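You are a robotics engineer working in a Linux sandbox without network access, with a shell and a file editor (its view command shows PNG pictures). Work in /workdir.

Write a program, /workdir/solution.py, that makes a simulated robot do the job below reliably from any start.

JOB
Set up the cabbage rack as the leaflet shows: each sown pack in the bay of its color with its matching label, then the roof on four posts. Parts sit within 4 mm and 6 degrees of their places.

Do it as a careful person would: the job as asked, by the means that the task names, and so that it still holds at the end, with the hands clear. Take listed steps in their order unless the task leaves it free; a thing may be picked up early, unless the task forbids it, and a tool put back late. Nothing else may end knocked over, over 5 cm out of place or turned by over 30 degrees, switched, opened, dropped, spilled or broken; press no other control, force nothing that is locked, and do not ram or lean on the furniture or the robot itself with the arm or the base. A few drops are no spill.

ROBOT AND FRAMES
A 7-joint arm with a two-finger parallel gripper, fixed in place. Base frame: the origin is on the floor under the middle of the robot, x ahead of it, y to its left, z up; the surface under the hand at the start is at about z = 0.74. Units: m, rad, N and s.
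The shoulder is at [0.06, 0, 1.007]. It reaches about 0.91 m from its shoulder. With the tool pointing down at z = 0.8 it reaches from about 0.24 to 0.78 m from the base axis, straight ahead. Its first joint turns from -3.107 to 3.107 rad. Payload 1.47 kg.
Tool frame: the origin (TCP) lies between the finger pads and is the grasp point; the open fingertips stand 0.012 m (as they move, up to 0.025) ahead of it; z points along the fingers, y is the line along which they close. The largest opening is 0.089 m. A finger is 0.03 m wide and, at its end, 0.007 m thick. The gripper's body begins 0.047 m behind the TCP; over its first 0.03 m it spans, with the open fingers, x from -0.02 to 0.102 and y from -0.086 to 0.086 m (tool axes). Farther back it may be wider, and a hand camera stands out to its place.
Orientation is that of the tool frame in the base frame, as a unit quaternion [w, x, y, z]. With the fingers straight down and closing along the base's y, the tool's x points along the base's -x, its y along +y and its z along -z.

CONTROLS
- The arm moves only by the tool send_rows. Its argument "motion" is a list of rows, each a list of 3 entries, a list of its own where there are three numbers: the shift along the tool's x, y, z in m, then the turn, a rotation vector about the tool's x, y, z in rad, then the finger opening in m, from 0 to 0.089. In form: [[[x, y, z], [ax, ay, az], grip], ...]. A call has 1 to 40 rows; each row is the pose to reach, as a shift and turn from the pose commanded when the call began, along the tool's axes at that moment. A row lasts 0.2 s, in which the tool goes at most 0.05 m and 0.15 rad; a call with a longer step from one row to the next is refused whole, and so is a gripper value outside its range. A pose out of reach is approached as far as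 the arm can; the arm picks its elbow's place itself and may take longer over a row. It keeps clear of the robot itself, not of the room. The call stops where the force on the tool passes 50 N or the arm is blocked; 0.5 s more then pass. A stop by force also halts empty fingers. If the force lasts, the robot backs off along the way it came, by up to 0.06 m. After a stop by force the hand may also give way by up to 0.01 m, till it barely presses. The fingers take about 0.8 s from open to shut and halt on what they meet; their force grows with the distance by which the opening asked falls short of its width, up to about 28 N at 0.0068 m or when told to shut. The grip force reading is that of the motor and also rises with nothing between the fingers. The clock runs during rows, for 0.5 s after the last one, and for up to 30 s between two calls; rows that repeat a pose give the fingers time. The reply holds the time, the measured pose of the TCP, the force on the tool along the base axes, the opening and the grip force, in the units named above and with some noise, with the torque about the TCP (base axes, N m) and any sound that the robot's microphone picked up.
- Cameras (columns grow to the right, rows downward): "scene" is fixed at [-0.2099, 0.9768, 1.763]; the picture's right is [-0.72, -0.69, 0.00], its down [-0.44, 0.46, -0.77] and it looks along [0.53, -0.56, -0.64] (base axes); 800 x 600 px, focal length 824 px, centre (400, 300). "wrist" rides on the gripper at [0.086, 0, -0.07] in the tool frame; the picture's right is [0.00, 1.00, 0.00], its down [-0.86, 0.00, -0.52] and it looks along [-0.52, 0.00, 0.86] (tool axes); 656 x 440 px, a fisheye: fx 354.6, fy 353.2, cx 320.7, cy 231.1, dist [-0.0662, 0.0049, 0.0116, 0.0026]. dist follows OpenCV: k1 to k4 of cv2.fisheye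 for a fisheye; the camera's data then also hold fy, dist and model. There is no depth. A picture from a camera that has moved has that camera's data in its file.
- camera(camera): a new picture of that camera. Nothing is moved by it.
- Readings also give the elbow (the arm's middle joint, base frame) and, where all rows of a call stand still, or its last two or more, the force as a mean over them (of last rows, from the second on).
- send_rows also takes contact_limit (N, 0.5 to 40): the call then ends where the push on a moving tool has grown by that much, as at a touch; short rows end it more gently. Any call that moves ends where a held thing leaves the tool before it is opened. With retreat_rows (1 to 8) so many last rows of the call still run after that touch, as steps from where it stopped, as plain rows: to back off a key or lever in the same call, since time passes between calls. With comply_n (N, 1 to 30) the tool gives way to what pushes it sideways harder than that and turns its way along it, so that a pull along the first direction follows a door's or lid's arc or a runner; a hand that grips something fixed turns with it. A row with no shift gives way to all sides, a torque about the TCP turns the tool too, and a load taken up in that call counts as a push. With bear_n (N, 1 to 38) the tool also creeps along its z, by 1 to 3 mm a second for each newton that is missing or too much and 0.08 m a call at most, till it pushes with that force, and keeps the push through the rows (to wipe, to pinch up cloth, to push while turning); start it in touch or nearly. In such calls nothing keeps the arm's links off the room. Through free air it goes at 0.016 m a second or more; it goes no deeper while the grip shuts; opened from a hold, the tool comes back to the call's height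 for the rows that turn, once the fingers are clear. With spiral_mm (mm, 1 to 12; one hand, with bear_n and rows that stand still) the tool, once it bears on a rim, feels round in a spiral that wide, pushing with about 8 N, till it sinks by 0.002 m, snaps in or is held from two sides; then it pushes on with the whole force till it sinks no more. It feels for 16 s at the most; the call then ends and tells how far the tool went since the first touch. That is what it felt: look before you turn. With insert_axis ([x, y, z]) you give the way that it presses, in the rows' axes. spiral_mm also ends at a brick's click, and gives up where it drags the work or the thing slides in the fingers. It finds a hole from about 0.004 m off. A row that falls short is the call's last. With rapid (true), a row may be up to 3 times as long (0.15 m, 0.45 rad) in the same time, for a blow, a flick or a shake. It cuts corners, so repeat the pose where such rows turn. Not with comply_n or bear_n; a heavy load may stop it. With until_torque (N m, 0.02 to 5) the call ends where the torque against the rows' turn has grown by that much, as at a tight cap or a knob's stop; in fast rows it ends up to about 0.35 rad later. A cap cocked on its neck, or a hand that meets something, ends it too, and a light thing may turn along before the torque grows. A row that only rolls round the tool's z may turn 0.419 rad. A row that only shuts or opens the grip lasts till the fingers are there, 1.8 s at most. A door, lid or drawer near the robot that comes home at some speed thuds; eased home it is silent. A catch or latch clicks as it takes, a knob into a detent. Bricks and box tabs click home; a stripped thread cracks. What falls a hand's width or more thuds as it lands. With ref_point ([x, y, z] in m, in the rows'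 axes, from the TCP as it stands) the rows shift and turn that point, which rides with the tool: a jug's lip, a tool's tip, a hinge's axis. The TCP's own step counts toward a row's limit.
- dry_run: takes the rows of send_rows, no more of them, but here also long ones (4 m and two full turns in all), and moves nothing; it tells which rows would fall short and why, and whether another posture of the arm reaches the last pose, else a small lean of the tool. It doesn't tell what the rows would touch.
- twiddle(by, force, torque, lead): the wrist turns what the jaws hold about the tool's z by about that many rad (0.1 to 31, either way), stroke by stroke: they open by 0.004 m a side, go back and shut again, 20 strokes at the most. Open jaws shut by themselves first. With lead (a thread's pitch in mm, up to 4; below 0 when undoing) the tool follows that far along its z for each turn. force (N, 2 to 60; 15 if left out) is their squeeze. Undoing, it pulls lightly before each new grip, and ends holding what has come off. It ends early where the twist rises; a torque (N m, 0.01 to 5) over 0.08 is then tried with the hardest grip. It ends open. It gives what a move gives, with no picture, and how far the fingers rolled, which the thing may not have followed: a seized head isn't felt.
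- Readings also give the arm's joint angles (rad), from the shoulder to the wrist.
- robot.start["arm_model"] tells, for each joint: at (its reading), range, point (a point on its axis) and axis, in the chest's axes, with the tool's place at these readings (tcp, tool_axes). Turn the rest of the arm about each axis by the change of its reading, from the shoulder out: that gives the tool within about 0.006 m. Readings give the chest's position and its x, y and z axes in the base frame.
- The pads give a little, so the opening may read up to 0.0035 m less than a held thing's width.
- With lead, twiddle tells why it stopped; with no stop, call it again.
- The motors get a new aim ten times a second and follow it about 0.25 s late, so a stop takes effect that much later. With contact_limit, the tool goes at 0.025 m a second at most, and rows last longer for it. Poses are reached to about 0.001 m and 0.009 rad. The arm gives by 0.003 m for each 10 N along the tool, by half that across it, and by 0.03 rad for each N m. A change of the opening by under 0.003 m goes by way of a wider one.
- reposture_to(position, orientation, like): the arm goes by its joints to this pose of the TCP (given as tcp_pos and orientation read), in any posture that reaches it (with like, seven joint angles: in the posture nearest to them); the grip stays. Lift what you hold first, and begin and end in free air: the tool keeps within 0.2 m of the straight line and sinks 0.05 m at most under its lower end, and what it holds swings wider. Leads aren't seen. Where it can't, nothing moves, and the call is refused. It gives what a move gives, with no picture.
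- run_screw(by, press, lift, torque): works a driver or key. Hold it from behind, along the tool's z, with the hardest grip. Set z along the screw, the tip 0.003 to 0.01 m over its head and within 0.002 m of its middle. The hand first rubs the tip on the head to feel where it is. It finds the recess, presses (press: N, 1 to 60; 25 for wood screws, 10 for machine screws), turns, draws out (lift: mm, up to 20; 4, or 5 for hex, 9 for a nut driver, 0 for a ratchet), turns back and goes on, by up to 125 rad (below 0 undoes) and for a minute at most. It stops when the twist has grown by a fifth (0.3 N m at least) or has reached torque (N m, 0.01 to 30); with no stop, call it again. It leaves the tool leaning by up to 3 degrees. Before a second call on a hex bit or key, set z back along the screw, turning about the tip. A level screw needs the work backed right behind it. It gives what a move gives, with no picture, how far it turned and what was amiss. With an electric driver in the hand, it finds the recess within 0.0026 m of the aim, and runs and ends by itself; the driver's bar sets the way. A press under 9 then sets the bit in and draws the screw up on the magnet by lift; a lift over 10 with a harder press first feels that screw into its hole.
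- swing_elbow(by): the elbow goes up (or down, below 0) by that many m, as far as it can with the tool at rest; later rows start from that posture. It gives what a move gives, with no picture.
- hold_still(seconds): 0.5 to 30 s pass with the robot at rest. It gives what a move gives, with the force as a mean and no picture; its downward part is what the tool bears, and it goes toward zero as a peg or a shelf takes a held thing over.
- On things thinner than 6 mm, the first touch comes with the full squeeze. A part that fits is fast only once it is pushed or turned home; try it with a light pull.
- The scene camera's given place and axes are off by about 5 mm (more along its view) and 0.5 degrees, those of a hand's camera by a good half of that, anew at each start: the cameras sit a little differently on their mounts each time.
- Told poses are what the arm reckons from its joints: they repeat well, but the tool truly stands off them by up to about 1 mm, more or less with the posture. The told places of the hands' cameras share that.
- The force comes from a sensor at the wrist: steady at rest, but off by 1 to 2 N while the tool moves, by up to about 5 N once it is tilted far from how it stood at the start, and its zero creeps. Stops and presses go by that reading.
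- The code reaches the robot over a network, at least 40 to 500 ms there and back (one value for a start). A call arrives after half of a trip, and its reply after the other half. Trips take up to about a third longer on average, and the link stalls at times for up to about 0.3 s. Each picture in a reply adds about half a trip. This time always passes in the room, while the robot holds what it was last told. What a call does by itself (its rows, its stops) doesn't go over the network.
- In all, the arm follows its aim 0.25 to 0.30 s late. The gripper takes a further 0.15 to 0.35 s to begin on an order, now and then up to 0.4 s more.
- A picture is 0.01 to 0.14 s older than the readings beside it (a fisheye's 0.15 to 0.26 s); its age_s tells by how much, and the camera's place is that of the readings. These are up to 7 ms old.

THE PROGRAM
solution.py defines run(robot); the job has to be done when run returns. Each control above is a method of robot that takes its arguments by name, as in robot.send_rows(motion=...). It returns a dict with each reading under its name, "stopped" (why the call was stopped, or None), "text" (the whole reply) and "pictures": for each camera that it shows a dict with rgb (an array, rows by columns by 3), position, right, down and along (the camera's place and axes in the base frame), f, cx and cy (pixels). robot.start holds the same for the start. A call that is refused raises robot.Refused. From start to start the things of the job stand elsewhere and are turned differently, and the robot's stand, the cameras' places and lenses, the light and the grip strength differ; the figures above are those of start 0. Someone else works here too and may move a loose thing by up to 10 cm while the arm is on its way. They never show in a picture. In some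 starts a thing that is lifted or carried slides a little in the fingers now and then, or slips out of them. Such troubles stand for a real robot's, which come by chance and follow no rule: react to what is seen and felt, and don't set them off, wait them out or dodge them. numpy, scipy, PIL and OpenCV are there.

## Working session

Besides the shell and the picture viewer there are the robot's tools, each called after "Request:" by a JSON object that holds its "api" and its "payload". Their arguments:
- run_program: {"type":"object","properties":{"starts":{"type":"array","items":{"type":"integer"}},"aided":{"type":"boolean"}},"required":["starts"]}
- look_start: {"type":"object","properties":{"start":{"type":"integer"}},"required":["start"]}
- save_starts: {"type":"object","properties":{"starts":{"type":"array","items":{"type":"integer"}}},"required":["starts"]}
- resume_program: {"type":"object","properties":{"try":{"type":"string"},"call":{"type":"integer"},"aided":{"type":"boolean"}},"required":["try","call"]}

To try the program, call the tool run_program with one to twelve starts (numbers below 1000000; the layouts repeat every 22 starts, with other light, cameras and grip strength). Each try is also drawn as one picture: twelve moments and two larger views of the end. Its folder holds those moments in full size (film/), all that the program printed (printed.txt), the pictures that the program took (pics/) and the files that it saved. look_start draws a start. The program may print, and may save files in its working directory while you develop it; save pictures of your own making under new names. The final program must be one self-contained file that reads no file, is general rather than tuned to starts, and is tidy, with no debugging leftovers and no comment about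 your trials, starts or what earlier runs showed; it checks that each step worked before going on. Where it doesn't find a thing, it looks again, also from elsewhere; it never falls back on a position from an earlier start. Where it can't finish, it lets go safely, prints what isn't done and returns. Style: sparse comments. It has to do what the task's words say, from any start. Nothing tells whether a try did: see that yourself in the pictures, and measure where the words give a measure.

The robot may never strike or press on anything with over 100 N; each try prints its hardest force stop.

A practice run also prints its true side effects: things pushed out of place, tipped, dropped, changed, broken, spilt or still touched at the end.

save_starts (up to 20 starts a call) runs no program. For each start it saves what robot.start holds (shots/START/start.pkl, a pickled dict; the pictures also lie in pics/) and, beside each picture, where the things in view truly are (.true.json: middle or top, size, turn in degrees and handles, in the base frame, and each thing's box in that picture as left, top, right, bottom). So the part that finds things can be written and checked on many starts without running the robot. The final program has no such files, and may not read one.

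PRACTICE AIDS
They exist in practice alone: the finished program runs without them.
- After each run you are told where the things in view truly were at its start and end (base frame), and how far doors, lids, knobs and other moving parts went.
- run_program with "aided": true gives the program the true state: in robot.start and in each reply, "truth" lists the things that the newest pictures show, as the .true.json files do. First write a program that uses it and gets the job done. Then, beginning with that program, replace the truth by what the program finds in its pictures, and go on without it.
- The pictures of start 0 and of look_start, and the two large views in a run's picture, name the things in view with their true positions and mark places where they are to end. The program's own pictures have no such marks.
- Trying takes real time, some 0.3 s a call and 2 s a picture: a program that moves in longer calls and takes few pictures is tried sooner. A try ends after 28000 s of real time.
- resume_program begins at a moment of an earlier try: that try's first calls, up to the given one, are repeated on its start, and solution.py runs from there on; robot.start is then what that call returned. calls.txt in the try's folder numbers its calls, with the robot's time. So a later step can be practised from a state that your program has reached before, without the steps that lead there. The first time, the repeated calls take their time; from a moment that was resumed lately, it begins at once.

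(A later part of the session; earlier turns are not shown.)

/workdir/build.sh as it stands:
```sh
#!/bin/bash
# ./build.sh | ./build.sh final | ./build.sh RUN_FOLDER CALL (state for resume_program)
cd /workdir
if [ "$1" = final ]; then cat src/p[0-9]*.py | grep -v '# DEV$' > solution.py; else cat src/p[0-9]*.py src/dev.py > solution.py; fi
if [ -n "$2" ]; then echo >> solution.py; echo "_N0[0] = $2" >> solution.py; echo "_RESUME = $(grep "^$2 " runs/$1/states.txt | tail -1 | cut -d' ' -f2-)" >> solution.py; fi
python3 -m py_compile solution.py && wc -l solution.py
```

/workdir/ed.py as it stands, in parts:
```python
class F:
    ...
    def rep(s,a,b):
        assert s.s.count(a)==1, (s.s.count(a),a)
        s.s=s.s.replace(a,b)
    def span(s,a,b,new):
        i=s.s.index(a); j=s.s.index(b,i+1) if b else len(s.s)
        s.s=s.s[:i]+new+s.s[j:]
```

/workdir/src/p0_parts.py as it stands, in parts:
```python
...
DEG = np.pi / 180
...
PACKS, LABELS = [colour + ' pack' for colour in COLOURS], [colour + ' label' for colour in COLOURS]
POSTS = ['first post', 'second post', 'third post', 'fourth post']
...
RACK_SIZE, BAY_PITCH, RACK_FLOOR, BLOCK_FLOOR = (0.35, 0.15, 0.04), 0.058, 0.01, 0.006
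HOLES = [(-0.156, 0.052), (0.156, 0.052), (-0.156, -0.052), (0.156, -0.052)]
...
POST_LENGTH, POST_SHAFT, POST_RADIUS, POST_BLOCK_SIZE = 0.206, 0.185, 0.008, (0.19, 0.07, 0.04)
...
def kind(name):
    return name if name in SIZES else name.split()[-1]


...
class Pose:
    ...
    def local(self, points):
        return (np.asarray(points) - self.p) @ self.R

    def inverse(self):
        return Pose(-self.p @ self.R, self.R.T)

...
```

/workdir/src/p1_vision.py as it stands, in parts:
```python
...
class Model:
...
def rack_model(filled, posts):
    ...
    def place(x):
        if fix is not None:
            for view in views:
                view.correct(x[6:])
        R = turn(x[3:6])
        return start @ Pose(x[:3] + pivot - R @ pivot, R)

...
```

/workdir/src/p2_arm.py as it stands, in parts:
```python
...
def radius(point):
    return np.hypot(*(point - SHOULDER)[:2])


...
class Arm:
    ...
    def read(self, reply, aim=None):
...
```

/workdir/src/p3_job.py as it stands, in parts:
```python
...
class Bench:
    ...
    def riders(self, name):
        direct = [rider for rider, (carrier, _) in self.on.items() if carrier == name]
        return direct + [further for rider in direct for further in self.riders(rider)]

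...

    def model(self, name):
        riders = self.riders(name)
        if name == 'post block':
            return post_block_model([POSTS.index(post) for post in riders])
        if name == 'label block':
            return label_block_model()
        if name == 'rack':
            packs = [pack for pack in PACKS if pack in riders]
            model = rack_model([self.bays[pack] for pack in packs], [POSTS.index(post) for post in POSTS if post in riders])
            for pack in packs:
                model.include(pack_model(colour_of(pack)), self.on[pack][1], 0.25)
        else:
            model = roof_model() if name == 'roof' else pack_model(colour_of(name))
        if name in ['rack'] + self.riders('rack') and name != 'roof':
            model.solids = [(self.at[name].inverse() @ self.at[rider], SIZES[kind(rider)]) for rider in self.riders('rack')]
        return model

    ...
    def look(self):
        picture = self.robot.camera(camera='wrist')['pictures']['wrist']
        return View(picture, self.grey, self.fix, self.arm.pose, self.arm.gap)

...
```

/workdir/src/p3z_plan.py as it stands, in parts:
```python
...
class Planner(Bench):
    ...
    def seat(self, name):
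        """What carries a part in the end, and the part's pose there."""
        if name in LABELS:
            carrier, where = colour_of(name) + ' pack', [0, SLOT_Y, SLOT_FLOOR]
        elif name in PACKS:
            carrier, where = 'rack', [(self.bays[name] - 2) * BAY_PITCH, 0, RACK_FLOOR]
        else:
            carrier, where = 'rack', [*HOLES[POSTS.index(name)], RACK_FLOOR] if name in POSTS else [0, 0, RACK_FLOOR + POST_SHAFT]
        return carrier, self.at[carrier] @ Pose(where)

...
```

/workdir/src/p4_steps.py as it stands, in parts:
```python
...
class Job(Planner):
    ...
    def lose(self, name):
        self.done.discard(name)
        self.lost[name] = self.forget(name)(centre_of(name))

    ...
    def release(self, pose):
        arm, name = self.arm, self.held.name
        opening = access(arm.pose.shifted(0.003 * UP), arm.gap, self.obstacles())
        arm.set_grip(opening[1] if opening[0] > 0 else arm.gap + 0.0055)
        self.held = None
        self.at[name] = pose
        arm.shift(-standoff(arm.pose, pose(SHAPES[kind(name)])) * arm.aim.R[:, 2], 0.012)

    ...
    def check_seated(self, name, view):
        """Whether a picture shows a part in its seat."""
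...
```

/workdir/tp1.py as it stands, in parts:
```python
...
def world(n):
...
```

```bash
cd /workdir && cat src/p4_steps.py
```

```text
# ---------------------------------------------------------------- the job

# How far a part may have slid in the fingers, along and about the tool's axes.
SLIDE = np.array([0.008, 0.0004, 0.012, 0.003, 0.25, 0.003])
PECKS = [(0, 0), (1, 0), (-1, 0), (0, 1), (0, -1), (2, 0), (-2, 0)]
STEPS_AT_MOST, SETBACKS_AT_MOST = 220, 20


class Job(Planner):
    def __init__(self, robot):
        super().__init__(robot)
        self.done, self.prepared, self.misses, self.doubts, self.shown = set(), set(), 0, 0, False

    # ---- taking

    def confirm(self, name, view):
        """Updates the pose of a part that is about to be taken; tells whether it was seen."""
        if name in self.fallen:
            pose, likeness = find_near(name, [self.for_finding(name, view)], self.at[name], 0.002 * LEVEL_WAY)
            note('   confirm', name, likeness, (pose.p - self.at[name].p) * 1000, off_truth(name, pose))  # DEV
            if likeness > 0.3:
                self.at[name] = pose
            return likeness > 0.3
        return self.measure(self.on[name][0] if name in self.on else name, view)

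    def lose(self, name):
        self.done.discard(name)
        self.lost[name] = self.forget(name)(centre_of(name))

    def pick(self, names):
        arm, grasp = self.arm, self.choose(names)
        if grasp is None:
            return self.drag(names[0])
        name, before = grasp.name, self.at[grasp.name]
        back = standoff(grasp.hand, before(SHAPES[kind(name)]))
        arm.set_grip(self.can_take(grasp, before, self.obstacles(name), 0.001))
        self.failed.append(grasp.hand)
        self.travel(backed(grasp.hand, back))
        self.failed.pop()
        view = self.look()
        if not self.confirm(name, view):
            return self.locate(self.on[name][0], 0.36) if name in self.on else self.lose(name)
        self.glance(view, self.on[name][0] if name in self.on else name)
        pose = self.at[name]
        grasp = grasp._replace(hand=pose @ before.inverse() @ grasp.hand)
        opening = self.can_take(grasp, pose, self.obstacles(name), 0.001)
        if opening and pose.distance(before) < 0.01 and pose.angle(before) < 8 * DEG:
            arm.set_grip(opening)
            arm.move(backed(grasp.hand, back - 0.012))
            self.take(grasp)

    def take(self, grasp):
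        arm, name, pose, opening = self.arm, grasp.name, self.at[grasp.name], self.arm.grip
        away = arm.aim
        if arm.feel(grasp.hand.p - arm.aim.p, 5) and not (grasp.touch and arm.pose.distance(grasp.hand) < 0.005):
            trouble = 'the fingers met something on the way to the ' + name
        elif name in STANDING and name not in self.fallen and not (
                self.measure(name, self.look()) and self.at[name].distance(pose) < 0.005 and self.at[name].angle(pose) < 5 * DEG):
            trouble = 'the %s is not where it was' % name
        else:
            if grasp.touch:
                arm.feel(-(OVER_FLOOR + 0.004) * UP, 3, 0.0015)
            arm.set_grip(grasp.grip.squeeze)
            note('   gripped', name, arm.gap, arm.force, (arm.pose.p - grasp.hand.p) * 1000)  # DEV
            trouble = None if self.holds(grasp.grip) and arm.gap < 1.5 * grasp.width + 0.002 else 'the fingers missed the ' + name
        if trouble:
            self.failed.append(grasp.hand)
            arm.set_grip(opening)
            arm.move(away, step=0.012)
            if name in self.fallen:
                self.lose(name)
            raise Setback(trouble)
        rise = LIFT if name in self.on or name in self.fallen else 0.03
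        self.held = Hold(name, self.between_pads(arm.pose.inverse() @ self.forget(name), grasp.grip), grasp.grip)
        self.misses, self.doubts, self.shown = 0, 0, False
        sabotage(self)  # DEV
        arm.shift(rise * UP, 0.009)

    @staticmethod
    def between_pads(pose, grip):
        """A part's pose in the hand once the pads have squared it and brought it to their middle."""
        axis = max((pose.R @ axis for axis in grip.axes), key=lambda axis: axis @ Y)
        pad = (fingertip(grip.width) - PAD) * UP
        pose = Pose(pad, turn_between(axis, Y)) @ pose.shifted(-pad)
        return pose.shifted(-pose(grip.points[0])[1] * Y)

    def holds(self, grip):
        return self.arm.gap > max(0.4 * grip.width, grip.squeeze + 0.0012)

    def check_hold(self):
        if not self.holds(self.held.grip):
            raise Setback('the %s has left the fingers' % self.held.name)

    def drag(self, name):
        """Draws a part that the fingers cannot get round into the open."""
        arm = self.arm
        hand, by = self.plan_drag(name)
        note('   drag', name, hand.p, tool_angles(hand.R) / DEG, by)  # DEV
        self.failed.append(hand)
        arm.set_grip(0.0)
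        self.travel(hand.shifted(0.03 * UP))
        if not self.confirm(name, self.look()) or arm.feel(-0.04 * UP, 3, 0.003):
            if arm.pose.p[2] < hand.p[2] + 0.01:
                arm.follow(arm.route([arm.aim.shifted(by)], 0.006), bear_n=4)
        arm.shift(0.04 * UP)
        self.lose(name)

    # ---- the part in the hand

    def hand_for(self, pose):
        return pose @ self.held.pose.inverse()

    def note_load(self, pose):
        self.held = self.held._replace(pose=self.arm.pose.inverse() @ pose)

    def slid(self, views, spread=SLIDE):
        hand = self.arm.pose
        return find_near(self.held.name, views, self.load, spread, hand.R, self.load.local(hand([0, 0, PAD])))

    def see_load(self):
        """Measures how the load sits in the fingers; gives the picture with it blanked out, or None if that took a trip."""
        self.check_hold()
        name, view, load = self.held.name, self.look(), self.load
        if name in STANDING:
            pose, sure = self.fit_load(self.for_finding(name, view))
        elif name in POSTS:
            pose, quality = fit([view], post_model(), load, np.array([0.001, 0.001, 0.001, 0.05, 0.05, 1e-5]), 0.008, load.local(self.arm.pose.p))
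            sure = quality > 0.3 and pose.distance(load) < (0.008 if self.shown else 0.004)
            note('   held post', quality, (pose.p - load.p) * 1000, off_truth(name, pose))  # DEV
        else:
            found, likeness = self.slid([self.for_finding(name, view)])
            astray = np.linalg.norm(view.project(found.p) - view.project(load.p))
            pose, sure = load, likeness > 0.2 and astray < (14 if self.shown else 7)
            note('   held label', likeness, astray, (found.p - load.p) * 1000, off_truth(name, pose))  # DEV
        if sure:
            self.note_load(pose)
        elif self.doubts < 3:
            return self.show_load()
        return self.without_load(view)

    def fit_load(self, view):
        """The pose of a held pack or roof by its edges, and whether that is sure."""
        name, load = self.held.name, self.load
        model, pivot = self.model(name), load.local(self.arm.pose.p)
        starts = [load]
        for _ in range(2):
            fits = [fit([view], model, start, LOOSE, pivot=pivot) for start in starts]
            quality, score, pose = max(((q, agreement(view, model, pose), pose) for pose, q in fits), key=lambda f: f[0] + f[1])
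            note('   held', name, quality, score, load.local(pose.p) * 1000, turn_vector(load.R.T @ pose.R) / DEG, off_truth(name, pose))  # DEV
            if quality > 0.65 and score > 0.8 and len(starts) == 1:
                break
            found = self.slid([view], SLIDE + (0, 0.003, 0, 0.12, 0, 0.12))[0]
            starts = [pose, found] + ([found @ Pose(np.zeros(3), turn(np.pi * UP))] if name in PACKS else [])
        return pose, quality > 0.5 and score > 0.6

    def scene_view(self, grey=None, fix=np.zeros(6)):
        picture = self.robot.camera(camera='scene')['pictures']['scene']
        grey = bench_grey(picture['rgb']) if grey is None else grey
        return View(picture, grey, fix, self.arm.pose, self.arm.gap), grey

    def show_load(self):
        """Holds the load side on to the scene camera, which sees what the hand's camera cannot tell."""
        name, rack, model = self.held.name, self.at['rack'], self.model('rack')
        self.doubts += 1
        before, grey = self.scene_view()
        side, obstacles, options = heading_of(before.camera.p - rack.p), self.obstacles(), []
        lean = lean_of(turn_between(self.load.R[:, 2], UP) @ self.arm.pose.R)
        material = Skin(name, 9, np.zeros(3)).patches[0][0]
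        for x, y, z, sign in itertools.product((-0.2, -0.1, 0, 0.1, 0.2), (-0.2, -0.13, -0.06), (0.13, 0.2), (-1, 1)):
            R = tool(side + sign * np.pi / 2, np.clip(lean, -0.5, 0.5))
            hand = Pose(rack([x, y, z]) - R @ self.held.pose.p, R)
            behind = before.share(material, (hand @ self.held.pose)(3 * SHAPES[kind(name)] - 2 * centre_of(name)))
            if comfortable(hand, 2.6) and self.room(hand, obstacles) > 0.025 and behind == behind:
                options.append((behind + hand.distance(self.arm.pose) - 9 * min(0, (hand.p - rack.p) @ heading_vector(side) + 0.08), len(options), hand))
        if not options:
            raise Setback('no place to show the ' + name)
        self.travel(min(options)[-1])
        self.check_hold()
        scene, _ = self.scene_view(grey)
        scene.expected[..., 1] = 1 - cv2.dilate(before.material(material), np.ones((3, 3)))
        seen, _ = search(before, model, rack.p, 0.04, rack.yaw + np.arange(-2, 3) * DEG)
        fix = np.r_[0, 0, 0, turn_vector(turn_between(unit(before.told.local(seen.p)), unit(before.told.local(rack.p))))]
        quality = fit([before, scene], model, rack, np.full(6, 1e-4), 0.008, fix=fix)[1]
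        pose, likeness = self.slid([self.for_finding(name, self.look()), scene], 1.3 * SLIDE)
        note('   shown', quality, fix * 1000, likeness, self.load.local(pose.p) * 1000, turn_vector(self.arm.pose.R.T @ pose.R @ self.load.R.T @ self.arm.pose.R) / DEG, off_truth(name, self.load), off_truth(name, pose))  # DEV
        if quality > 0.3 and likeness > 0.25:
            self.note_load(pose)
            self.shown = True

    # ---- placing

    def carry(self):
        name, inhand, _ = self.held
        seat = self.misses < 3 and self.way_in(name, inhand, self.arm.gap, self.obstacles(), self.arm.aim)
        self.put_in(name, seat) if seat else self.put_down(name)

    def lower(self, to, stages):
        """Lowers the load through (height over `to`, force, step) till it touches; gives that height, or None."""
        for height, limit, step in stages:
            if self.arm.feel((to.p[2] + height - self.load.p[2]) * UP, limit, step):
                self.check_hold()
                note('   lowered', (self.load.p - to.p) * 1000, self.arm.force, self.arm.gap)  # DEV
                return self.load.p[2] - to.p[2]
        note('   no touch')  # DEV

    def release(self, pose):
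        arm, name = self.arm, self.held.name
        opening = access(arm.pose.shifted(0.003 * UP), arm.gap, self.obstacles())
        arm.set_grip(opening[1] if opening[0] > 0 else arm.gap + 0.0055)
        self.held = None
        self.at[name] = pose
        arm.shift(-standoff(arm.pose, pose(SHAPES[kind(name)])) * arm.aim.R[:, 2], 0.012)

    def put_down(self, name):
        if name in PACKS and self.see_load() is None:
            return
        place = self.free_place()
        self.travel(self.hand_for(place.shifted(HOVER * UP)))
        view = self.see_load() if name in STANDING else self.without_load(self.look())
        if view is None or self.load.angle(place) > 5 * DEG:
            return
        self.glance(view)
        if load_clearance(name, place.shifted(0.025 * UP), self.obstacles()) < 0.008:
            return
        self.arm.move(self.hand_for(place.shifted(0.02 * UP)))
        self.lower(place, ((0.006, 3, 0.005), (-0.025, 3, 0.0012)))
        self.release(place)
        if name not in STANDING or place.tilt > DEG:
            self.fallen.add(name)
        if not self.confirm(name, self.look()):
            self.lose(name)

    def put_in(self, name, seat):
        arm, socket = self.arm, SOCKETS[kind(name)]
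        carrier, before = self.seat(name)
        self.travel(self.hand_for(seat.shifted((socket.depth + HOVER) * UP - socket.before * before.R[:, 1])))
        expected, view = self.load, self.see_load()
        if view is None:
            return
        if not self.measure('rack', view) and (name, 'rack') not in self.prepared:
            self.prepared.add((name, 'rack'))
            return self.locate('rack', 0.42)
        if name in LABELS:
            self.check_seated(carrier, view)
        seat = self.seat(name)[1] @ before.inverse() @ seat
        if seat.distance(before) > 0.01 or self.load.distance(expected) > 0.01 or self.load.angle(seat) > 6 * DEG:
            return
        arm.move(self.hand_for(seat.shifted((socket.depth + HOVER - 0.008) * UP)))
        stages = ((socket.depth + 0.005, 4, 0.005), (socket.depth - 0.009, 4, 0.0015), (0.006, socket.touch, 0.005), (-0.012, socket.touch, 0.0012))
        ahead = heading_vector(tool_angles(arm.aim.R)[0])
        for along, across in PECKS:
            by = (seat.p - self.load.p) * (1, 1, 0) + 0.0022 * (along * ahead + across * np.cross(UP, ahead))
            if np.linalg.norm(by) > 0.0005:
                arm.shift(by)
            height = self.lower(seat, stages)
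            if height is not None and height < socket.depth - 0.008:
                self.release(seat)
                self.on[name] = carrier, Pose(np.zeros(3))
                self.place(name, seat)
                return self.done.add(name) if self.check_seated(name, self.look()) else self.lose(name)
            if height is None or abs(height - socket.depth) > 0.005 or (name in LABELS and not self.shown):
                break
            arm.shift((socket.depth + 0.005 - height) * UP)
        self.misses += 1
        arm.shift((seat.p[2] + socket.depth + HOVER - self.load.p[2]).clip(0.015) * UP, 0.008)
        self.prepared.discard((name, 'rack'))
        self.locate('rack', 0.42) if name in STANDING or self.misses > 1 else self.show_load()

    # ---- checking

    def seated(self, name, pose):
        seat, centre = self.seat(name)[1], centre_of(name)
        turned = min(pose.angle(Pose(seat.p, seat.R @ turn(angle * DEG * UP))) for angle in SOCKETS[kind(name)].turns)
        off, tilt = {'label': (0.007, 14 * DEG), 'post': (0.005, 9 * DEG)}.get(kind(name), (0.005, 5 * DEG))
        return np.linalg.norm(pose(centre) - seat(centre)) < off and turned < tilt

    def check_seated(self, name, view):
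        """Whether a picture shows a part in its seat."""
        if name in STANDING:
            pose, quality = fit([view], self.model(name), self.at[name], LOOSE / 3, pivot=2 * centre_of(name))
            sure = quality > 0.5
        else:
            pose, quality = find_near(name, [self.for_finding(name, view)], self.at[name], np.array([0.0015] * 3 + [0.03] * 3))
            sure = quality > 0.25
        note('   seated', name, quality, self.seat(name)[1].local(pose(centre_of(name)) - centre_of(name)) * 1000, pose.tilt / DEG, self.seated(name, pose), off_truth(name, pose))  # DEV
        if sure and self.seated(name, pose) and name in PACKS:
            self.place(name, pose)
        return sure and self.seated(name, pose)

    def find_again(self, name):
        self.hunt(name)
        if self.seated(name, self.at[name]):
            self.fallen.discard(name)
            carrier, seat = self.seat(name)
            self.on[name] = carrier, Pose(np.zeros(3))
            self.place(name, seat)
            self.done.add(name)

    def read_labels(self):
        """Finds out which label stands where in their block."""
        for _ in range(3):
            block = self.at['label block']
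            heading = min(block.yaw + np.pi / 2, block.yaw - np.pi / 2, key=lambda h: abs(wrap(h - azimuth(block.p))))
            view = self.look_at(block.p + 0.06 * UP, 0.2, -0.09, heading)
            if not self.measure('label block', view):
                self.locate('label block')
            elif self.at['label block'].distance(block) < 0.02:
                break
        block = self.at['label block']
        faces = [block(lattice(x + span(-0.012, 0.012, 0.001), 0, span(0.04, 0.108, 0.002))) for x in LABEL_SEATS]
        for name, k in match_colours([view], faces, LABELS).items():
            self.place(name, block @ Pose([LABEL_SEATS[k], 0, BLOCK_FLOOR]))

    def inspect(self):
        """Looks over all that is set up, before the roof hides it."""
        views = [self.locate('rack', 0.4)]
        views.append(self.look_at(self.at['rack'].p + 0.06 * UP, 0.3, 0.16, self.at['rack'].yaw + np.pi / 2))
        for name in PARTS[:-1]:
            if not any(self.check_seated(name, view) for view in views[::1 if name in PACKS else -1]):
                self.lose(name)

    def prepare(self, what):
        {'label': self.read_labels, 'post': lambda: self.locate('post block', 0.36), 'roof': self.inspect}[what]()
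        self.prepared.add(what)

    def next_step(self):
        if self.ground is None:
            return self.get_to_know,
        if self.held:
            return self.carry,
        if self.lost:
            return self.find_again, next(iter(self.lost))
        left = [name for name in PARTS if name not in self.done]
        if left and left[0] in PACKS:
            return self.pick, sorted(set(left) & set(PACKS), key=lambda name: (name not in self.fallen, radius(self.at[name].p)))
        if left:
            return (self.pick, left[:1]) if kind(left[0]) in self.prepared else (self.prepare, kind(left[0]))

    def recover(self):
        """After a setback: notes what has left the fingers, and gets clear of whatever the hand touches."""
        arm = self.arm
        arm.settle()
        if self.held and not self.holds(self.held.grip):
            note('LOST', self.held.name, self.load.p)  # DEV
            self.lost[self.held.name], self.held = self.load(centre_of(self.held.name)), None
        elif self.held:
            self.misses += 1
        if arm.pose.p[2] < 1.05:
            arm.follow(arm.route([within_reach(arm.aim.shifted(0.04 * UP))], 0.012))
        if self.ground is not None:
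            self.glance(self.without_load(self.look()))

    def complete(self):
        setbacks, trouble = 0, None
        for _ in range(STEPS_AT_MOST):
            if self.next_step() is None or setbacks > SETBACKS_AT_MOST:
                break
            step, *what = self.next_step()
            checkpoint(self, step.__name__, *what)  # DEV
            try:
                self.limber_up()
                step(*what)
            except (Setback, self.robot.Refused) as caught:
                note('SETBACK', caught)  # DEV
                setbacks, trouble = setbacks + 1, caught
                self.recover()
        return trouble

    def withdraw(self):
        """Sets down what is still held and takes the hand away."""
        for _ in range(4):
            try:
                if not self.held:
                    return self.go_up()
                self.put_down(self.held.name)
            except (Setback, self.robot.Refused):
                self.recover()


def run(robot):
    job = Job(robot)
    restore(job)  # DEV
    trouble = job.complete()
    job.withdraw()
    left = [name for name in PARTS if name not in job.done]
    print('Not done: %s (%s).' % (', '.join(left), trouble) if left else 'The cabbage rack is set up.')
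```

```bash
cd /workdir && cat ed.py tp1.py summ.sh off.py && python3 - <<'E'
from ed import F
with F('p3_job.py') as f:
    f.rep("""            model = rack_model([self.bays[pack] for pack in packs], [POSTS.index(post) for post in POSTS if post in riders])
""","""            model = rack_model([self.bays[pack] for pack in packs], self.holes().values())
""")
    f.rep("""    def model(self, name):
""","""    def holes(self):
        \"\"\"Which post stands in which hole of the rack.\"\"\"
        return {post: np.hypot(*(HOLES - self.on[post][1].p[:2]).T).argmin() for post in self.riders('rack') if post in POSTS}

    def model(self, name):
""")
with F('p3z_plan.py') as f:
    f.span("        else:\n            carrier, where = 'rack', [*HOLES","        return carrier, self.at","""        elif name in POSTS:
            holes = self.holes()
            carrier, where = 'rack', [*HOLES[holes[name] if name in holes else min({0, 1, 2, 3} - set(holes.values()))], RACK_FLOOR]
        else:
            carrier, where = 'rack', [0, 0, RACK_FLOOR + POST_SHAFT]
""")
E
sed -n '/def seat/,/return carrier/p' src/p3z_plan.py
```

```text
class F:
    def __init__(s,p): s.p='/workdir/src/'+p; s.s=open(s.p).read()
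    def __enter__(s): return s
    def __exit__(s,*a):
        if a[0] is None: open(s.p,'w').write(s.s)
    def rep(s,a,b):
        assert s.s.count(a)==1, (s.s.count(a),a)
        s.s=s.s.replace(a,b)
    def span(s,a,b,new):
        i=s.s.index(a); j=s.s.index(b,i+1) if b else len(s.s)
        s.s=s.s[:i]+new+s.s[j:]
# plans every layout offline from the true places
import sys,json,glob,time; sys.path.insert(0,'/workdir')
exec(open('/workdir/solution.py').read())
def world(n):
    T={}
    for f in glob.glob(f'/workdir/shots/{n}/pics/*.true.json'):
        t=json.load(open(f)); t=t if isinstance(t,list) else t['things']
        for x in t: T[x['name'],tuple(x['centre'])]=x
    T=list(T.values()); get=lambda name:[t for t in T if t['name']==name]
    j=Job.__new__(Job); 
    class A: pass
    class R: start={'orientation':[0,0,1,0],'tcp_pos':[.4,0,1.05],'finger_gap':.089,'joint angles':[0]*7,'ft_force':[0,0,0]}
    Job.__init__(j,R)
    st=lambda t,flip=0: Pose.standing(*t['centre'][:2],t['yaw']*DEG+flip)
    j.place('rack',st(get('rack base')[0])); j.place('roof',st(get('rack roof')[0]))
    for c in COLOURS: j.place(c+' pack',st(get(c+' cell pack')[0]))
    P=get('roof post'); L=[t for t in T if 'stake' in t['name']]
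    assert len(P)==4 and len(L)==5
    j.place('post block',j.facing('post block',Pose.standing(*np.mean([t['centre'] for t in P],0)[:2],P[0]['yaw']*DEG)))
    j.place('label block',j.facing('label block',Pose.standing(*np.mean([t['centre'] for t in L],0)[:2],L[0]['yaw']*DEG)))
    j.at['leaflet']=j.at['rack']@Pose([0,.1,0]); j.bays={p:k for k,p in enumerate(PACKS)}
    j.ground=cv2.convexHull(np.vstack([j.at[name](SHAPES[kind(name)])[:, :2] for name in STANDING]).astype(np.float32))
    return j
def play(j,names,log):
    """plans a part through to its seat"""
    for k in range(5):
        t=time.time(); g=j.choose(names)
        if g is None: log.append('NONE %s %.1fs'%(names[0],time.time()-t)); return None
        name=g.name; before=j.at[name]
        j.arm.pose=j.arm.aim=g.hand.shifted(-OVER_FLOOR*UP*g.touch); j.arm.gap=g.grip.width
        j.held=Hold(name,j.between_pads(j.arm.pose.inverse()@j.forget(name),g.grip),g.grip)
        j.arm.pose=j.arm.aim=j.arm.pose.shifted(.04*UP)
        seat=j.way_in(name,j.held.pose,j.arm.gap,j.obstacles(),j.arm.aim)
        a=tool_angles(g.hand.R)/DEG; d='%s tw%.0f l%.0f r%.0f'%(name,wrist_twist(g.hand)/DEG,a[1],a[2])
        if seat:
            h=j.hand_for(seat); j.held=None; j.on[name]=j.seat(name)[0],Pose(np.zeros(3)); j.place(name,seat); j.done.add(name)
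            log.append(d+'>seat tw%.0f l%.0f %.1fs'%(wrist_twist(h)/DEG,tool_angles(h.R)[1]/DEG,time.time()-t)); return name
        try: place=j.free_place()
        except Setback as e: log.append(d+' '+str(e)); j.held=None; j.at[name]=before; return None
        h=j.hand_for(place); j.held=None; j.at[name]=place; names=[name]
        log.append(d+'>down(t%.0f) tw%.0f l%.0f %.1fs'%(place.tilt/DEG,wrist_twist(h)/DEG,tool_angles(h.R)[1]/DEG,time.time()-t))
def whole(n):
    try: j=world(n)
    except (AssertionError,IndexError): return '%d incomplete truth'%n
    log=[]; j.prepared={'label','post','roof'}
    while j.next_step() and play(j,j.next_step()[1],log): pass
    return '%d: '%n+'; '.join(l for l in log if 'label' not in l or 'NONE' in l or ' l0 r' not in l.replace('-0','0'))
if __name__=='__main__':
    import multiprocessing as mp
    for r in mp.Pool(2).map(whole,[int(a) for a in sys.argv[1:]]): print(r.replace(' pack','').replace(' post','').replace(' r-0','').replace(' r0',''))
#!/bin/bash
# short summary of runs: ./summ.sh 012
for d in /workdir/runs/$1_start*; do echo "== $(basename $d)"; grep -E "${2:-CRASH|LOST|STOP|SETBACK|SOUND|tight|searched|cpu|reposture}" $d/notes.txt | cut -c1-${3:-260}; done
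# offline helpers: the dev build's names, and views from a run's log
import sys; sys.path.insert(0,'/workdir')
exec(''.join(open('/workdir/src/'+f).read() for f in sorted(__import__('os').listdir('/workdir/src')) if f[0]=='p'))
exec(open('/workdir/src/dev.py').read())
import lg
def hand_of(r):
    q=r['orientation']; return Pose(r['tcp_pos'],Rotation.from_quat([*q[1:],q[0]]).as_matrix())
class Run:
    def __init__(s,name,n0=0):
        s.start,s.L=lg.load(name); s.n0=n0
        s.states=[(int(l.split(' ',1)[0]),l.split(' ',1)[1]) for l in open(f'/workdir/runs/{name}/states.txt').read().split('\n')]
    def reading(s,n): return next(c[2] for c in s.L[:n-s.n0][::-1] if 'tcp_pos' in c[2])
    def job(s,n):
        j=Job.__new__(Job); j.arm=Arm.__new__(Arm); a,b=eval([t for k,t in s.states if k<=n][-1]); j.__dict__.update(a); j.arm.__dict__.update(b)
        j.arm.read(s.reading(n)); _TRUTH[:]=sum(lg.truth(s.L,n-s.n0).values(),[]); return j
    def view(s,n):
        j=s.job(max(n,s.states[1][0]) if len(s.states)>1 and s.n0==0 else n); r=s.reading(n); return View(lg.pic(s.L,n-s.n0),j.grey,j.fix,hand_of(r),r['finger_gap'])
def draw(view,model,pose,out='/workdir/tmp/a.png',k=2):
    im=cv2.resize(np.clip(view.image*150,0,255).astype(np.uint8)[...,::-1],None,fx=k,fy=k)
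    pts,n,at,found=find_edges(view,model,pose,0.001); uv=view.project(pose(pts)); good=found&(abs((uv*n).sum(1)-at)<1)
    for p,g in zip(uv,good): cv2.circle(im,tuple(np.round((p+.5)*k-.5).astype(int).tolist()),1,(0,255,0) if g else (0,0,255),-1)
    if out: cv2.imwrite(out,im)
    return im
    def seat(self, name):
        """What carries a part in the end, and the part's pose there."""
        if name in LABELS:
            carrier, where = colour_of(name) + ' pack', [0, SLOT_Y, SLOT_FLOOR]
        elif name in PACKS:
            carrier, where = 'rack', [(self.bays[name] - 2) * BAY_PITCH, 0, RACK_FLOOR]
        elif name in POSTS:
            holes = self.holes()
            carrier, where = 'rack', [*HOLES[holes[name] if name in holes else min({0, 1, 2, 3} - set(holes.values()))], RACK_FLOOR]
        else:
            carrier, where = 'rack', [0, 0, RACK_FLOOR + POST_SHAFT]
        return carrier, self.at[carrier] @ Pose(where)
```

```bash
cd /workdir && python3 - <<'E'
from ed import F
with F('p4_steps.py') as f:
    f.span("        if left and left[0] in PACKS:","    def recover","""        if left and left[0] not in PACKS and kind(left[0]) not in self.prepared:
            return self.prepare, kind(left[0])
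        if left:
            alike = [name for name in left if kind(name) == kind(left[0])]
            return self.pick, sorted(alike, key=lambda name: (name not in self.fallen, radius(self.at[name].p)))

""")
    f.rep("""                self.release(seat)
                self.on[name] = carrier, Pose(np.zeros(3))
                self.place(name, seat)
                return self.done.add(name) if self.check_seated(name, self.look()) else self.lose(name)
""","""                self.release(seat)
                self.mount(name, seat)
                return self.check_seated(name, self.look()) or self.lose(name)
""")
    f.span("            self.fallen.discard(name)\n            carrier, seat","    def read_labels","""            self.mount(name, self.seat(name)[1])

""")
    f.rep("""    def seated(self, name, pose):
""","""    def mount(self, name, seat):
        carrier = self.seat(name)[0]
        self.on[name] = carrier, self.at[carrier].inverse() @ seat
        self.place(name, seat)
        self.fallen.discard(name)
        self.done.add(name)

    def seated(self, name, pose):
""")
E
./build.sh && sed -i "s/j.on\[name\]=j.seat(name)\[0\],Pose(np.zeros(3)); j.place(name,seat); j.done.add(name)/j.mount(name,seat)/" tp1.py && time python3 tp1.py 12 15 0 17
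```

```text
1888 solution.py
12: yellow tw45 l-0>seat tw-14 l-0 0.0s; purple tw34 l-0>seat tw0 l-0 0.0s; blue tw-13 l-0>seat tw-7 l-0 0.1s; red tw92 l-0>seat tw-20 l-0 0.1s; green tw-42 l4>seat tw-27 l4 0.1s; second tw98 l16>seat tw3 l16 0.2s; third tw-27 l16>seat tw-12 l16 2.2s; fourth tw-6 l16>seat tw-4 l16 2.0s; NONE first 4.6s
15: red tw129 l-0>seat tw-9 l-0 0.2s; purple tw-127 l-0>seat tw9 l-0 0.1s; green tw-44 l-0>seat tw-15 l-0 0.1s; yellow tw-10 l-0>seat tw-3 l-0 0.1s; blue tw-73 l40 r5>down(t0) tw0 l40 0.2s; blue tw0 l-0>seat tw3 l-0 0.1s; green label tw-101 l28>seat tw-114 l28 1.4s; first tw-1 l16>seat tw-2 l16 0.0s; second tw4 l16>seat tw-3 l16 0.1s; third tw8 l16>seat tw-6 l16 0.1s; fourth tw-5 l16>seat tw-0 l16 0.0s; roof tw-9 l-0>seat tw-3 l-0 0.0s
0: purple tw-138 l-0>seat tw-2 l-0 0.2s; blue tw-23 l-0>seat tw-9 l-0 0.1s; red tw116 l-0>seat tw-22 l-0 0.1s; green tw131 l-0>seat tw-27 l-0 0.1s; yellow tw-81 l16 r23>down(t0) tw-17 l16 1.9s; yellow tw165 l-0>seat tw-15 l-0 0.3s; first tw-8 l16>seat tw2 l16 0.0s; second tw-4 l16>seat tw3 l16 0.0s; third tw0 l16>seat tw-5 l16 0.0s; fourth tw3 l16>seat tw4 l16 0.0s; roof tw-20 l-0>seat tw-15 l-0 0.0s
17: red tw-43 l-0>seat tw-22 l-0 0.0s; purple tw-99 l-0>seat tw-6 l-0 0.0s; blue tw-60 l28>seat tw-14 l28 0.1s; green tw-42 l28>seat tw-32 l28 0.1s; yellow tw-75 l36 r10>down(t0) tw0 l36 0.2s; yellow tw0 l-0>seat tw-17 l-0 0.1s; green label tw-85 l4>seat tw67 l4 0.1s; red label tw-89 l20>seat tw77 l20 0.3s; yellow label tw-72 l-8>seat tw-103 l-8 0.3s; first tw-5 l16>seat tw3 l16 0.0s; second tw-0 l16>seat tw-2 l16 0.0s; third tw4 l16>seat tw-2 l16 0.0s; fourth tw7 l16>seat tw-3 l16 0.0s; roof tw-24 l-0>seat tw-17 l-0 0.0s
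real	0m9.963s
user	0m17.329s
sys	0m0.075s
```

```bash
cd /workdir && python3 - <<'E'
import sys
sys.argv=['x']
exec(open('tp1.py').read().split("if __name__")[0])
j=world(12)
for n in ['rack','leaflet','post block','label block','roof']+POSTS: print(n, np.round(j.at[n].p,3), round(j.at[n].yaw/DEG), np.round(j.at['rack'].local(j.at[n].p),3))
E
ls shots/12/pics
```

```text
rack [0.538 0.074 0.74 ] -95 [0. 0. 0.]
leaflet [0.638 0.065 0.74 ] -95 [-0.   0.1  0. ]
post block [ 0.692 -0.228  0.74 ] -106 [0.288 0.18  0.   ]
label block [ 0.396 -0.228  0.74 ] -91 [ 0.313 -0.115  0.   ]
roof [0.35  0.062 0.74 ] -91 [ 0.028 -0.186  0.   ]
first post [ 0.712 -0.159  0.746] -106 [0.217 0.194 0.006]
second post [ 0.699 -0.205  0.746] -106 [0.264 0.185 0.006]
third post [ 0.686 -0.252  0.746] -106 [0.311 0.175 0.006]
fourth post [ 0.672 -0.298  0.746] -106 [0.359 0.166 0.006]
000_scene.json
000_scene.png
000_scene.true.json
000_wrist.json
000_wrist.png
000_wrist.true.json
```

View /workdir/shots/12/pics/000_scene.png

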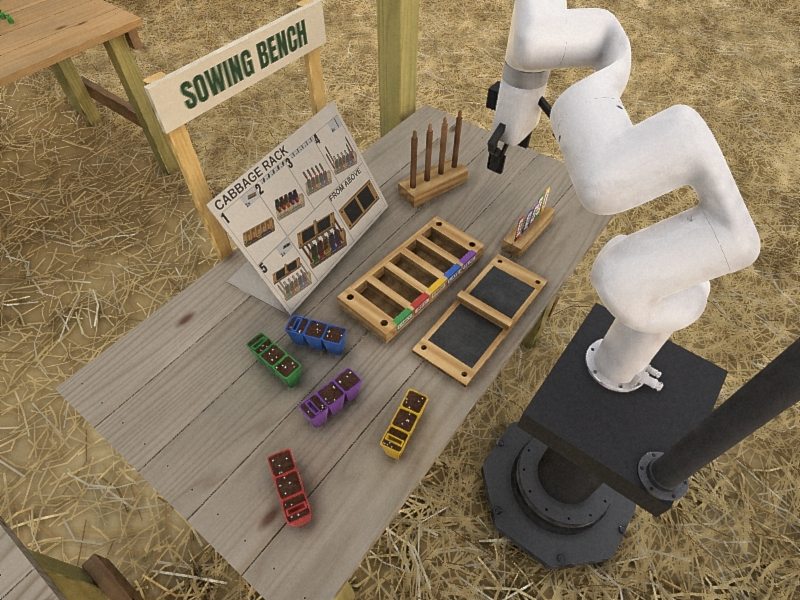

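Request:
{"api": "run_program", "payload": {"starts": [0,12,15,17,1,9], "aided": true}}

```text
start 0: the simulator could not run this start; take another

start 12: the simulator could not run this start; take another

start 15: the simulator could not run this start; take another

start 17: the program ran to its end; ended at 1916 s after 861 calls; force stops 0; side effects: none; picture: runs/016_start17/film.png
truly, at the start (base frame, m): rack base middle [0.662, 0.159, 0.76], turned -92.0 degrees; green cell pack middle [0.694, 0.498, 0.769], turned -88.0 degrees; green stake label middle [0.579, -0.163, 0.796], turned -90.0 degrees; red cell pack middle [0.433, 0.384, 0.769], turned -87.0 degrees; red stake label middle [0.58, -0.067, 0.796], turned -90.0 degrees; yellow cell pack middle [0.596, 0.609, 0.769], turned -109.0 degrees; yellow stake label middle [0.579, -0.195, 0.796], turned -90.0 degrees; blue cell pack middle [0.722, 0.417, 0.769], turned -110.0 degrees; blue stake label middle [0.577, -0.099, 0.796], turned -90.0 degrees; purple cell pack middle [0.457, 0.503, 0.769], turned -137.0 degrees; purple stake label middle [0.577, -0.131, 0.796], turned -90.0 degrees; roof post middle [0.671, -0.107, 0.849], turned -74.0 degrees; roof post middle [0.684, -0.153, 0.849], turned -74.0 degrees; roof post middle [0.698, -0.199, 0.849], turned -74.0 degrees; roof post middle [0.711, -0.245, 0.849], turned -74.0 degrees; rack roof middle [0.461, 0.165, 0.757], turned -92.0 degrees
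truly, at the end (base frame, m): rack base middle [0.662, 0.159, 0.76], turned -92.0 degrees; green cell pack middle [0.666, 0.274, 0.779], turned -92.0 degrees; green stake label middle [0.579, -0.163, 0.796], turned -90.0 degrees; red cell pack middle [0.664, 0.216, 0.779], turned -91.0 degrees; red stake label middle [0.657, 0.235, 0.809], turned -105.0 degrees; yellow cell pack middle [0.662, 0.157, 0.779], turned -92.0 degrees; yellow stake label middle [0.579, -0.195, 0.796], turned -90.0 degrees; blue cell pack middle [0.66, 0.099, 0.779], turned -92.0 degrees; blue stake label middle [0.577, -0.099, 0.796], turned -90.0 degrees; purple cell pack middle [0.657, 0.042, 0.779], turned -92.0 degrees; purple stake label middle [0.577, -0.131, 0.796], turned -90.0 degrees; roof post middle [0.671, -0.107, 0.849], turned -74.0 degrees; roof post middle [0.684, -0.153, 0.849], turned -74.0 degrees; roof post middle [0.698, -0.199, 0.849], turned -74.0 degrees; roof post middle [0.711, -0.245, 0.849], turned -74.0 degrees; rack roof middle [0.461, 0.165, 0.757], turned -92.0 degrees
Not done: green label, red label, yellow label, blue label, purple label, first post, second post, third post, fourth post, roof (it found no way there; nothing moved).

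start 1: the program did not end by itself; ended at 2709 s after 728 calls; force stops 0; side effects: cr pack savoy is still touched; picture: runs/016_start1/film.png
truly, at the start (base frame, m): rack base middle [0.615, 0.179, 0.76], turned -85.0 degrees; green cell pack middle [0.636, 0.527, 0.769], turned 107.0 degrees; green stake label middle [0.45, -0.135, 0.796], turned -57.0 degrees; red cell pack middle [0.493, 0.448, 0.769], turned -134.0 degrees; red stake label middle [0.397, -0.055, 0.796], turned -57.0 degrees; yellow cell pack middle [0.67, 0.635, 0.769], turned -91.0 degrees; yellow stake label middle [0.467, -0.162, 0.796], turned -57.0 degrees; blue cell pack middle [0.632, 0.442, 0.769], turned -89.0 degrees; blue stake label middle [0.412, -0.083, 0.796], turned -57.0 degrees; purple cell pack middle [0.425, 0.623, 0.769], turned 22.0 degrees; purple stake label middle [0.43, -0.11, 0.796], turned -57.0 degrees; roof post middle [0.624, -0.078, 0.849], turned -73.0 degrees; roof post middle [0.638, -0.124, 0.849], turned -73.0 degrees; roof post middle [0.652, -0.17, 0.849], turned -73.0 degrees; roof post middle [0.666, -0.216, 0.849], turned -73.0 degrees; rack roof middle [0.407, 0.18, 0.757], turned -94.0 degrees
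truly, at the end (base frame, m): rack base middle [0.615, 0.179, 0.76], turned -85.0 degrees; green cell pack middle [0.605, 0.294, 0.779], turned -85.0 degrees; green stake label middle [0.45, -0.135, 0.796], turned -57.0 degrees; red cell pack middle [0.61, 0.235, 0.779], turned -85.0 degrees; red stake label middle [0.397, -0.055, 0.796], turned -57.0 degrees; yellow cell pack middle [0.51, 0.452, 0.799], turned -45.0 degrees; yellow stake label middle [0.467, -0.162, 0.796], turned -57.0 degrees; blue cell pack middle [0.621, 0.122, 0.779], turned -85.0 degrees; blue stake label middle [0.412, -0.083, 0.796], turned -57.0 degrees; purple cell pack middle [0.627, 0.063, 0.779], turned -84.0 degrees; purple stake label middle [0.43, -0.11, 0.796], turned -57.0 degrees; roof post middle [0.624, -0.078, 0.849], turned -73.0 degrees; roof post middle [0.638, -0.124, 0.849], turned -73.0 degrees; roof post middle [0.652, -0.17, 0.849], turned -73.0 degrees; roof post middle [0.666, -0.216, 0.849], turned -73.0 degrees; rack roof middle [0.407, 0.18, 0.757], turned -94.0 degrees

start 9: the program did not end by itself; ended at 2174 s after 698 calls; force stops 0; side effects: cr pack savoy is still touched; picture: runs/016_start9/film.png
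truly, at the start (base frame, m): rack base middle [0.545, 0.163, 0.76], turned -93.0 degrees; green cell pack middle [0.476, 0.465, 0.769], turned -87.0 degrees; green stake label middle [0.324, -0.164, 0.796], turned -87.0 degrees; red cell pack middle [0.396, 0.398, 0.769], turned -87.0 degrees; red stake label middle [0.319, -0.068, 0.796], turned -87.0 degrees; yellow cell pack middle [0.57, 0.582, 0.769], turned 110.0 degrees; yellow stake label middle [0.325, -0.196, 0.796], turned -87.0 degrees; blue cell pack middle [0.603, 0.401, 0.769], turned -88.0 degrees; blue stake label middle [0.318, -0.1, 0.796], turned -87.0 degrees; purple cell pack middle [0.383, 0.61, 0.769], turned -13.0 degrees; purple stake label middle [0.319, -0.132, 0.796], turned -87.0 degrees; roof post middle [0.649, -0.116, 0.849], turned -118.0 degrees; roof post middle [0.627, -0.159, 0.849], turned -118.0 degrees; roof post middle [0.604, -0.201, 0.849], turned -118.0 degrees; roof post middle [0.582, -0.244, 0.849], turned -118.0 degrees; rack roof middle [0.362, 0.168, 0.757], turned -86.0 degrees
truly, at the end (base frame, m): rack base middle [0.545, 0.163, 0.76], turned -93.0 degrees; green cell pack middle [0.552, 0.278, 0.779], turned -93.0 degrees; green stake label middle [0.324, -0.164, 0.796], turned -87.0 degrees; red cell pack middle [0.55, 0.219, 0.779], turned -94.0 degrees; red stake label middle [0.319, -0.068, 0.796], turned -87.0 degrees; yellow cell pack middle [0.471, 0.49, 0.798], turned 140.0 degrees; yellow stake label middle [0.325, -0.196, 0.796], turned -87.0 degrees; blue cell pack middle [0.543, 0.105, 0.779], turned -93.0 degrees; blue stake label middle [0.318, -0.1, 0.796], turned -87.0 degrees; purple cell pack middle [0.538, 0.046, 0.779], turned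 -93.0 degrees; purple stake label middle [0.319, -0.132, 0.796], turned -87.0 degrees; roof post middle [0.649, -0.116, 0.849], turned -118.0 degrees; roof post middle [0.627, -0.159, 0.849], turned -118.0 degrees; roof post middle [0.604, -0.201, 0.849], turned -118.0 degrees; roof post middle [0.582, -0.244, 0.849], turned -118.0 degrees; rack roof middle [0.362, 0.168, 0.757], turned -86.0 degrees
```

```bash
cd /workdir; ls runs/016*; cat runs/016_start1/printed.txt | tail; tail -5 runs/016_start1/calls.txt; ./summ.sh 016 | head -80
```

```text
runs/016_start0:
pics
printed.txt
solution.py

runs/016_start1:
calls.txt
film
film.png
pics
printed.txt
solution.py

runs/016_start12:
pics
printed.txt
solution.py

runs/016_start15:
pics
printed.txt
solution.py

runs/016_start17:
calls.txt
film
film.png
log.pkl
notes.txt
pics
printed.txt
solution.py
states.txt

runs/016_start9:
calls.txt
film
film.png
pics
printed.txt
solution.py
724 2704.4 s send_rows
725 2704.5 s camera
726 2706.9 s send_rows
727 2708.7 s send_rows
728 2708.8 s camera
== 016_start0
== 016_start1
== 016_start12
== 016_start15
== 016_start17
80 169s    searched green pack 0.638 [-0.803 0.243 -0]
81 171s SETBACK the green pack is not where it was
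155 313s    STOP None [0.576 0.433 0.815] [0.574 0.432 0.805] [-0.6 -2.7 19.5] 0.002 [0.276 1 0.726 1.18 -0.654 1.17 0.304]
155 313s SETBACK the arm was stopped on its way
157 316s    STOP None [0.573 0.432 0.84] [0.576 0.433 0.855] [-0.1 0.2 0.2] 0.002 [0.278 0.969 0.737 1.16 -0.623 1.23 0.281]
161 320s    STOP None [0.574 0.433 0.813] [0.574 0.432 0.805] [-1.7 -1.8 15.6] 0.002 [0.265 1.01 0.745 1.18 -0.667 1.18 0.311]
161 320s SETBACK the arm was stopped on its way
163 323s    STOP None [0.574 0.431 0.842] [0.574 0.433 0.853] [0.1 0.5 0.2] 0.002 [0.267 0.972 0.754 1.16 -0.637 1.24 0.293]
167 327s    STOP None [0.574 0.433 0.811] [0.574 0.432 0.805] [-0.1 0.1 7.6] 0.002 [0.271 1.01 0.731 1.18 -0.656 1.17 0.298]
167 327s SETBACK the arm was stopped on its way
173 334s    STOP None [0.574 0.433 0.811] [0.574 0.432 0.805] [-1.2 -0.5 8.1] 0.002 [0.283 1 0.714 1.18 -0.635 1.17 0.297]
173 334s SETBACK the arm was stopped on its way
175 337s    STOP None [0.574 0.432 0.844] [0.574 0.433 0.851] [-0.1 0.1 0.2] 0.002 [0.267 0.976 0.761 1.15 -0.639 1.25 0.293]
201 384s    SOUND ['thud']
201 384s    STOP stopped in row 10: the held thing left the tool; the commanded pose is now the measured one [0.463 0.421 0.921] [0.543 0.263 0.921] [1.4 -0.5 0.7] 0.0183 [1.44 0.539 -0.562 1.6 -0.264 1.15 1.81]
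201 384s SETBACK the arm was stopped on its way
202 385s LOST red label [0.525 0.364 0.889]
246 474s SETBACK the red label has left the fingers
247 476s LOST red label [0.707 0.218 0.808]
251 487s    reposture [0.319 0.105 0.023 1.46 0.002 1.58 0.003]
314 636s SETBACK the red label is not to be found
371 771s    STOP None [-0.0882 0.277 0.993] [-0.0894 0.205 0.929] [-0.2 0.4 0.9] 0.0885 [2.46 -0.918 -0.389 2.74 -0.326 0.958 0.014]
371 771s SETBACK the arm was stopped on its way
430 910s SETBACK the red label is not to be found
488 1047s SETBACK the red label is not to be found
492 1056s    reposture [-1.19 0.103 -0.033 1.46 0.002 1.58 -0.002]
548 1194s SETBACK the red label is not to be found
606 1330s SETBACK the red label is not to be found
664 1466s SETBACK the red label is not to be found
668 1475s    reposture [-1.18 0.106 -0.049 1.45 0.003 1.58 0.002]
724 1613s SETBACK the red label is not to be found
782 1752s SETBACK the red label is not to be found
786 1761s    reposture [-1.21 0.106 -0.023 1.45 0.003 1.58 -0.005]
841 1895s    STOP None [-0.0854 0.272 0.95] [-0.0865 0.245 0.917] [0.5 1 0.4] 0.0885 [-0.691 0.951 2.67 2.88 -0.407 0.81 -0.009]
841 1895s SETBACK the arm was stopped on its way
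845 1902s SETBACK it found no way there; nothing moved
848 1905s SETBACK it found no way there; nothing moved
851 1909s SETBACK it found no way there; nothing moved
854 1912s SETBACK it found no way there; nothing moved
857 1916s cpu 266
== 016_start9grep: /workdir/runs/016_start0/notes.txt: No such file or directory
grep: /workdir/runs/016_start1/notes.txt: No such file or directory
grep: /workdir/runs/016_start12/notes.txt: No such file or directory
grep: /workdir/runs/016_start15/notes.txt: No such file or directory
grep: /workdir/runs/016_start9/notes.txt: No such file or directory
```

```bash
cd /workdir && for s in 0 12 15 1 9 17; do echo "== $s: $(ls runs/016_start$s/pics | wc -l) files; printed: $(wc -c < runs/016_start$s/printed.txt)"; ls -l --time-style=full-iso runs/016_start$s/pics | sed -n '2p;$p' | cut -c25-; ls -l --time-style=full-iso runs/016_start$s | cut -c25-; done; df -h /workdir /tmp | cat; free -g
```

```text
== 0: 58 files; printed: 0
     198 1970-01-01 00:00:00.000000000 +0000 000_scene.json
  392623 1970-01-01 00:00:00.000000000 +0000 128_wrist.png

  4096 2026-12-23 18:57:51.749613057 +0000 pics
     0 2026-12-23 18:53:04.573545623 +0000 printed.txt
 96758 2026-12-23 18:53:04.068880312 +0000 solution.py
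== 12: 54 files; printed: 0
    198 1970-01-01 00:00:00.000000000 +0000 000_scene.json
 379951 1970-01-01 00:00:00.000000000 +0000 110_wrist.png

  4096 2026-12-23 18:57:26.436051842 +0000 pics
     0 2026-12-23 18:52:29.674119721 +0000 printed.txt
 96758 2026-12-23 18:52:29.145304543 +0000 solution.py
== 15: 56 files; printed: 0
    195 1970-01-01 00:00:00.000000000 +0000 000_scene.json
 459038 1970-01-01 00:00:00.000000000 +0000 122_wrist.png

  4096 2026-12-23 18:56:44.911830091 +0000 pics
     0 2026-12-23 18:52:29.930374275 +0000 printed.txt
 96758 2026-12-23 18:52:29.396256943 +0000 solution.py
== 1: 424 files; printed: 0
    197 1970-01-01 00:00:00.000000000 +0000 000_scene.json
 391851 1970-01-01 00:00:00.000000000 +0000 789_wrist.png

   15694 1970-01-01 00:00:00.000000000 +0000 calls.txt
    4096 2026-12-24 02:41:24.070929071 +0000 film
 1765105 1970-01-01 00:00:00.000000000 +0000 film.png
   20480 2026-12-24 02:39:03.978572644 +0000 pics
       0 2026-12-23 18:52:30.400333091 +0000 printed.txt
   96758 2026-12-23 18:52:29.832663445 +0000 solution.py
== 9: 410 files; printed: 0
    197 1970-01-01 00:00:00.000000000 +0000 000_scene.json
 370942 1970-01-01 00:00:00.000000000 +0000 753_wrist.png

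   14962 1970-01-01 00:00:00.000000000 +0000 calls.txt
    4096 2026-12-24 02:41:56.170930425 +0000 film
 1691310 1970-01-01 00:00:00.000000000 +0000 film.png
   20480 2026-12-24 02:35:28.512108430 +0000 pics
       0 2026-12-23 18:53:04.619220916 +0000 printed.txt
   96758 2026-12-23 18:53:04.122975421 +0000 solution.py
== 17: 750 files; printed: 169
    199 1970-01-01 00:00:00.000000000 +0000 000_scene.json
 455695 1970-01-01 00:00:00.000000000 +0000 924_wrist.png

     17999 1970-01-01 00:00:00.000000000 +0000 calls.txt
      4096 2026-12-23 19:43:22.105871155 +0000 film
   1919163 1970-01-01 00:00:00.000000000 +0000 film.png
 186234903 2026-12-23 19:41:44.837867053 +0000 log.pkl
     33884 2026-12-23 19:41:44.843278841 +0000 notes.txt
     36864 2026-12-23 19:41:43.317556090 +0000 pics
       169 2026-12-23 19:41:44.597867042 +0000 printed.txt
     96758 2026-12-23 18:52:30.357742438 +0000 solution.py
    566145 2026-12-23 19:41:44.840273199 +0000 states.txt
Filesystem      Size  Used Avail Use% Mounted on
/dev/vda        252G  3.1G   79G   4% /
/dev/vda        252G  3.1G   79G   4% /
               total        used        free      shared  buff/cache   available
Mem:               3           0           3           0           0           3
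Swap:              0           0           0
```

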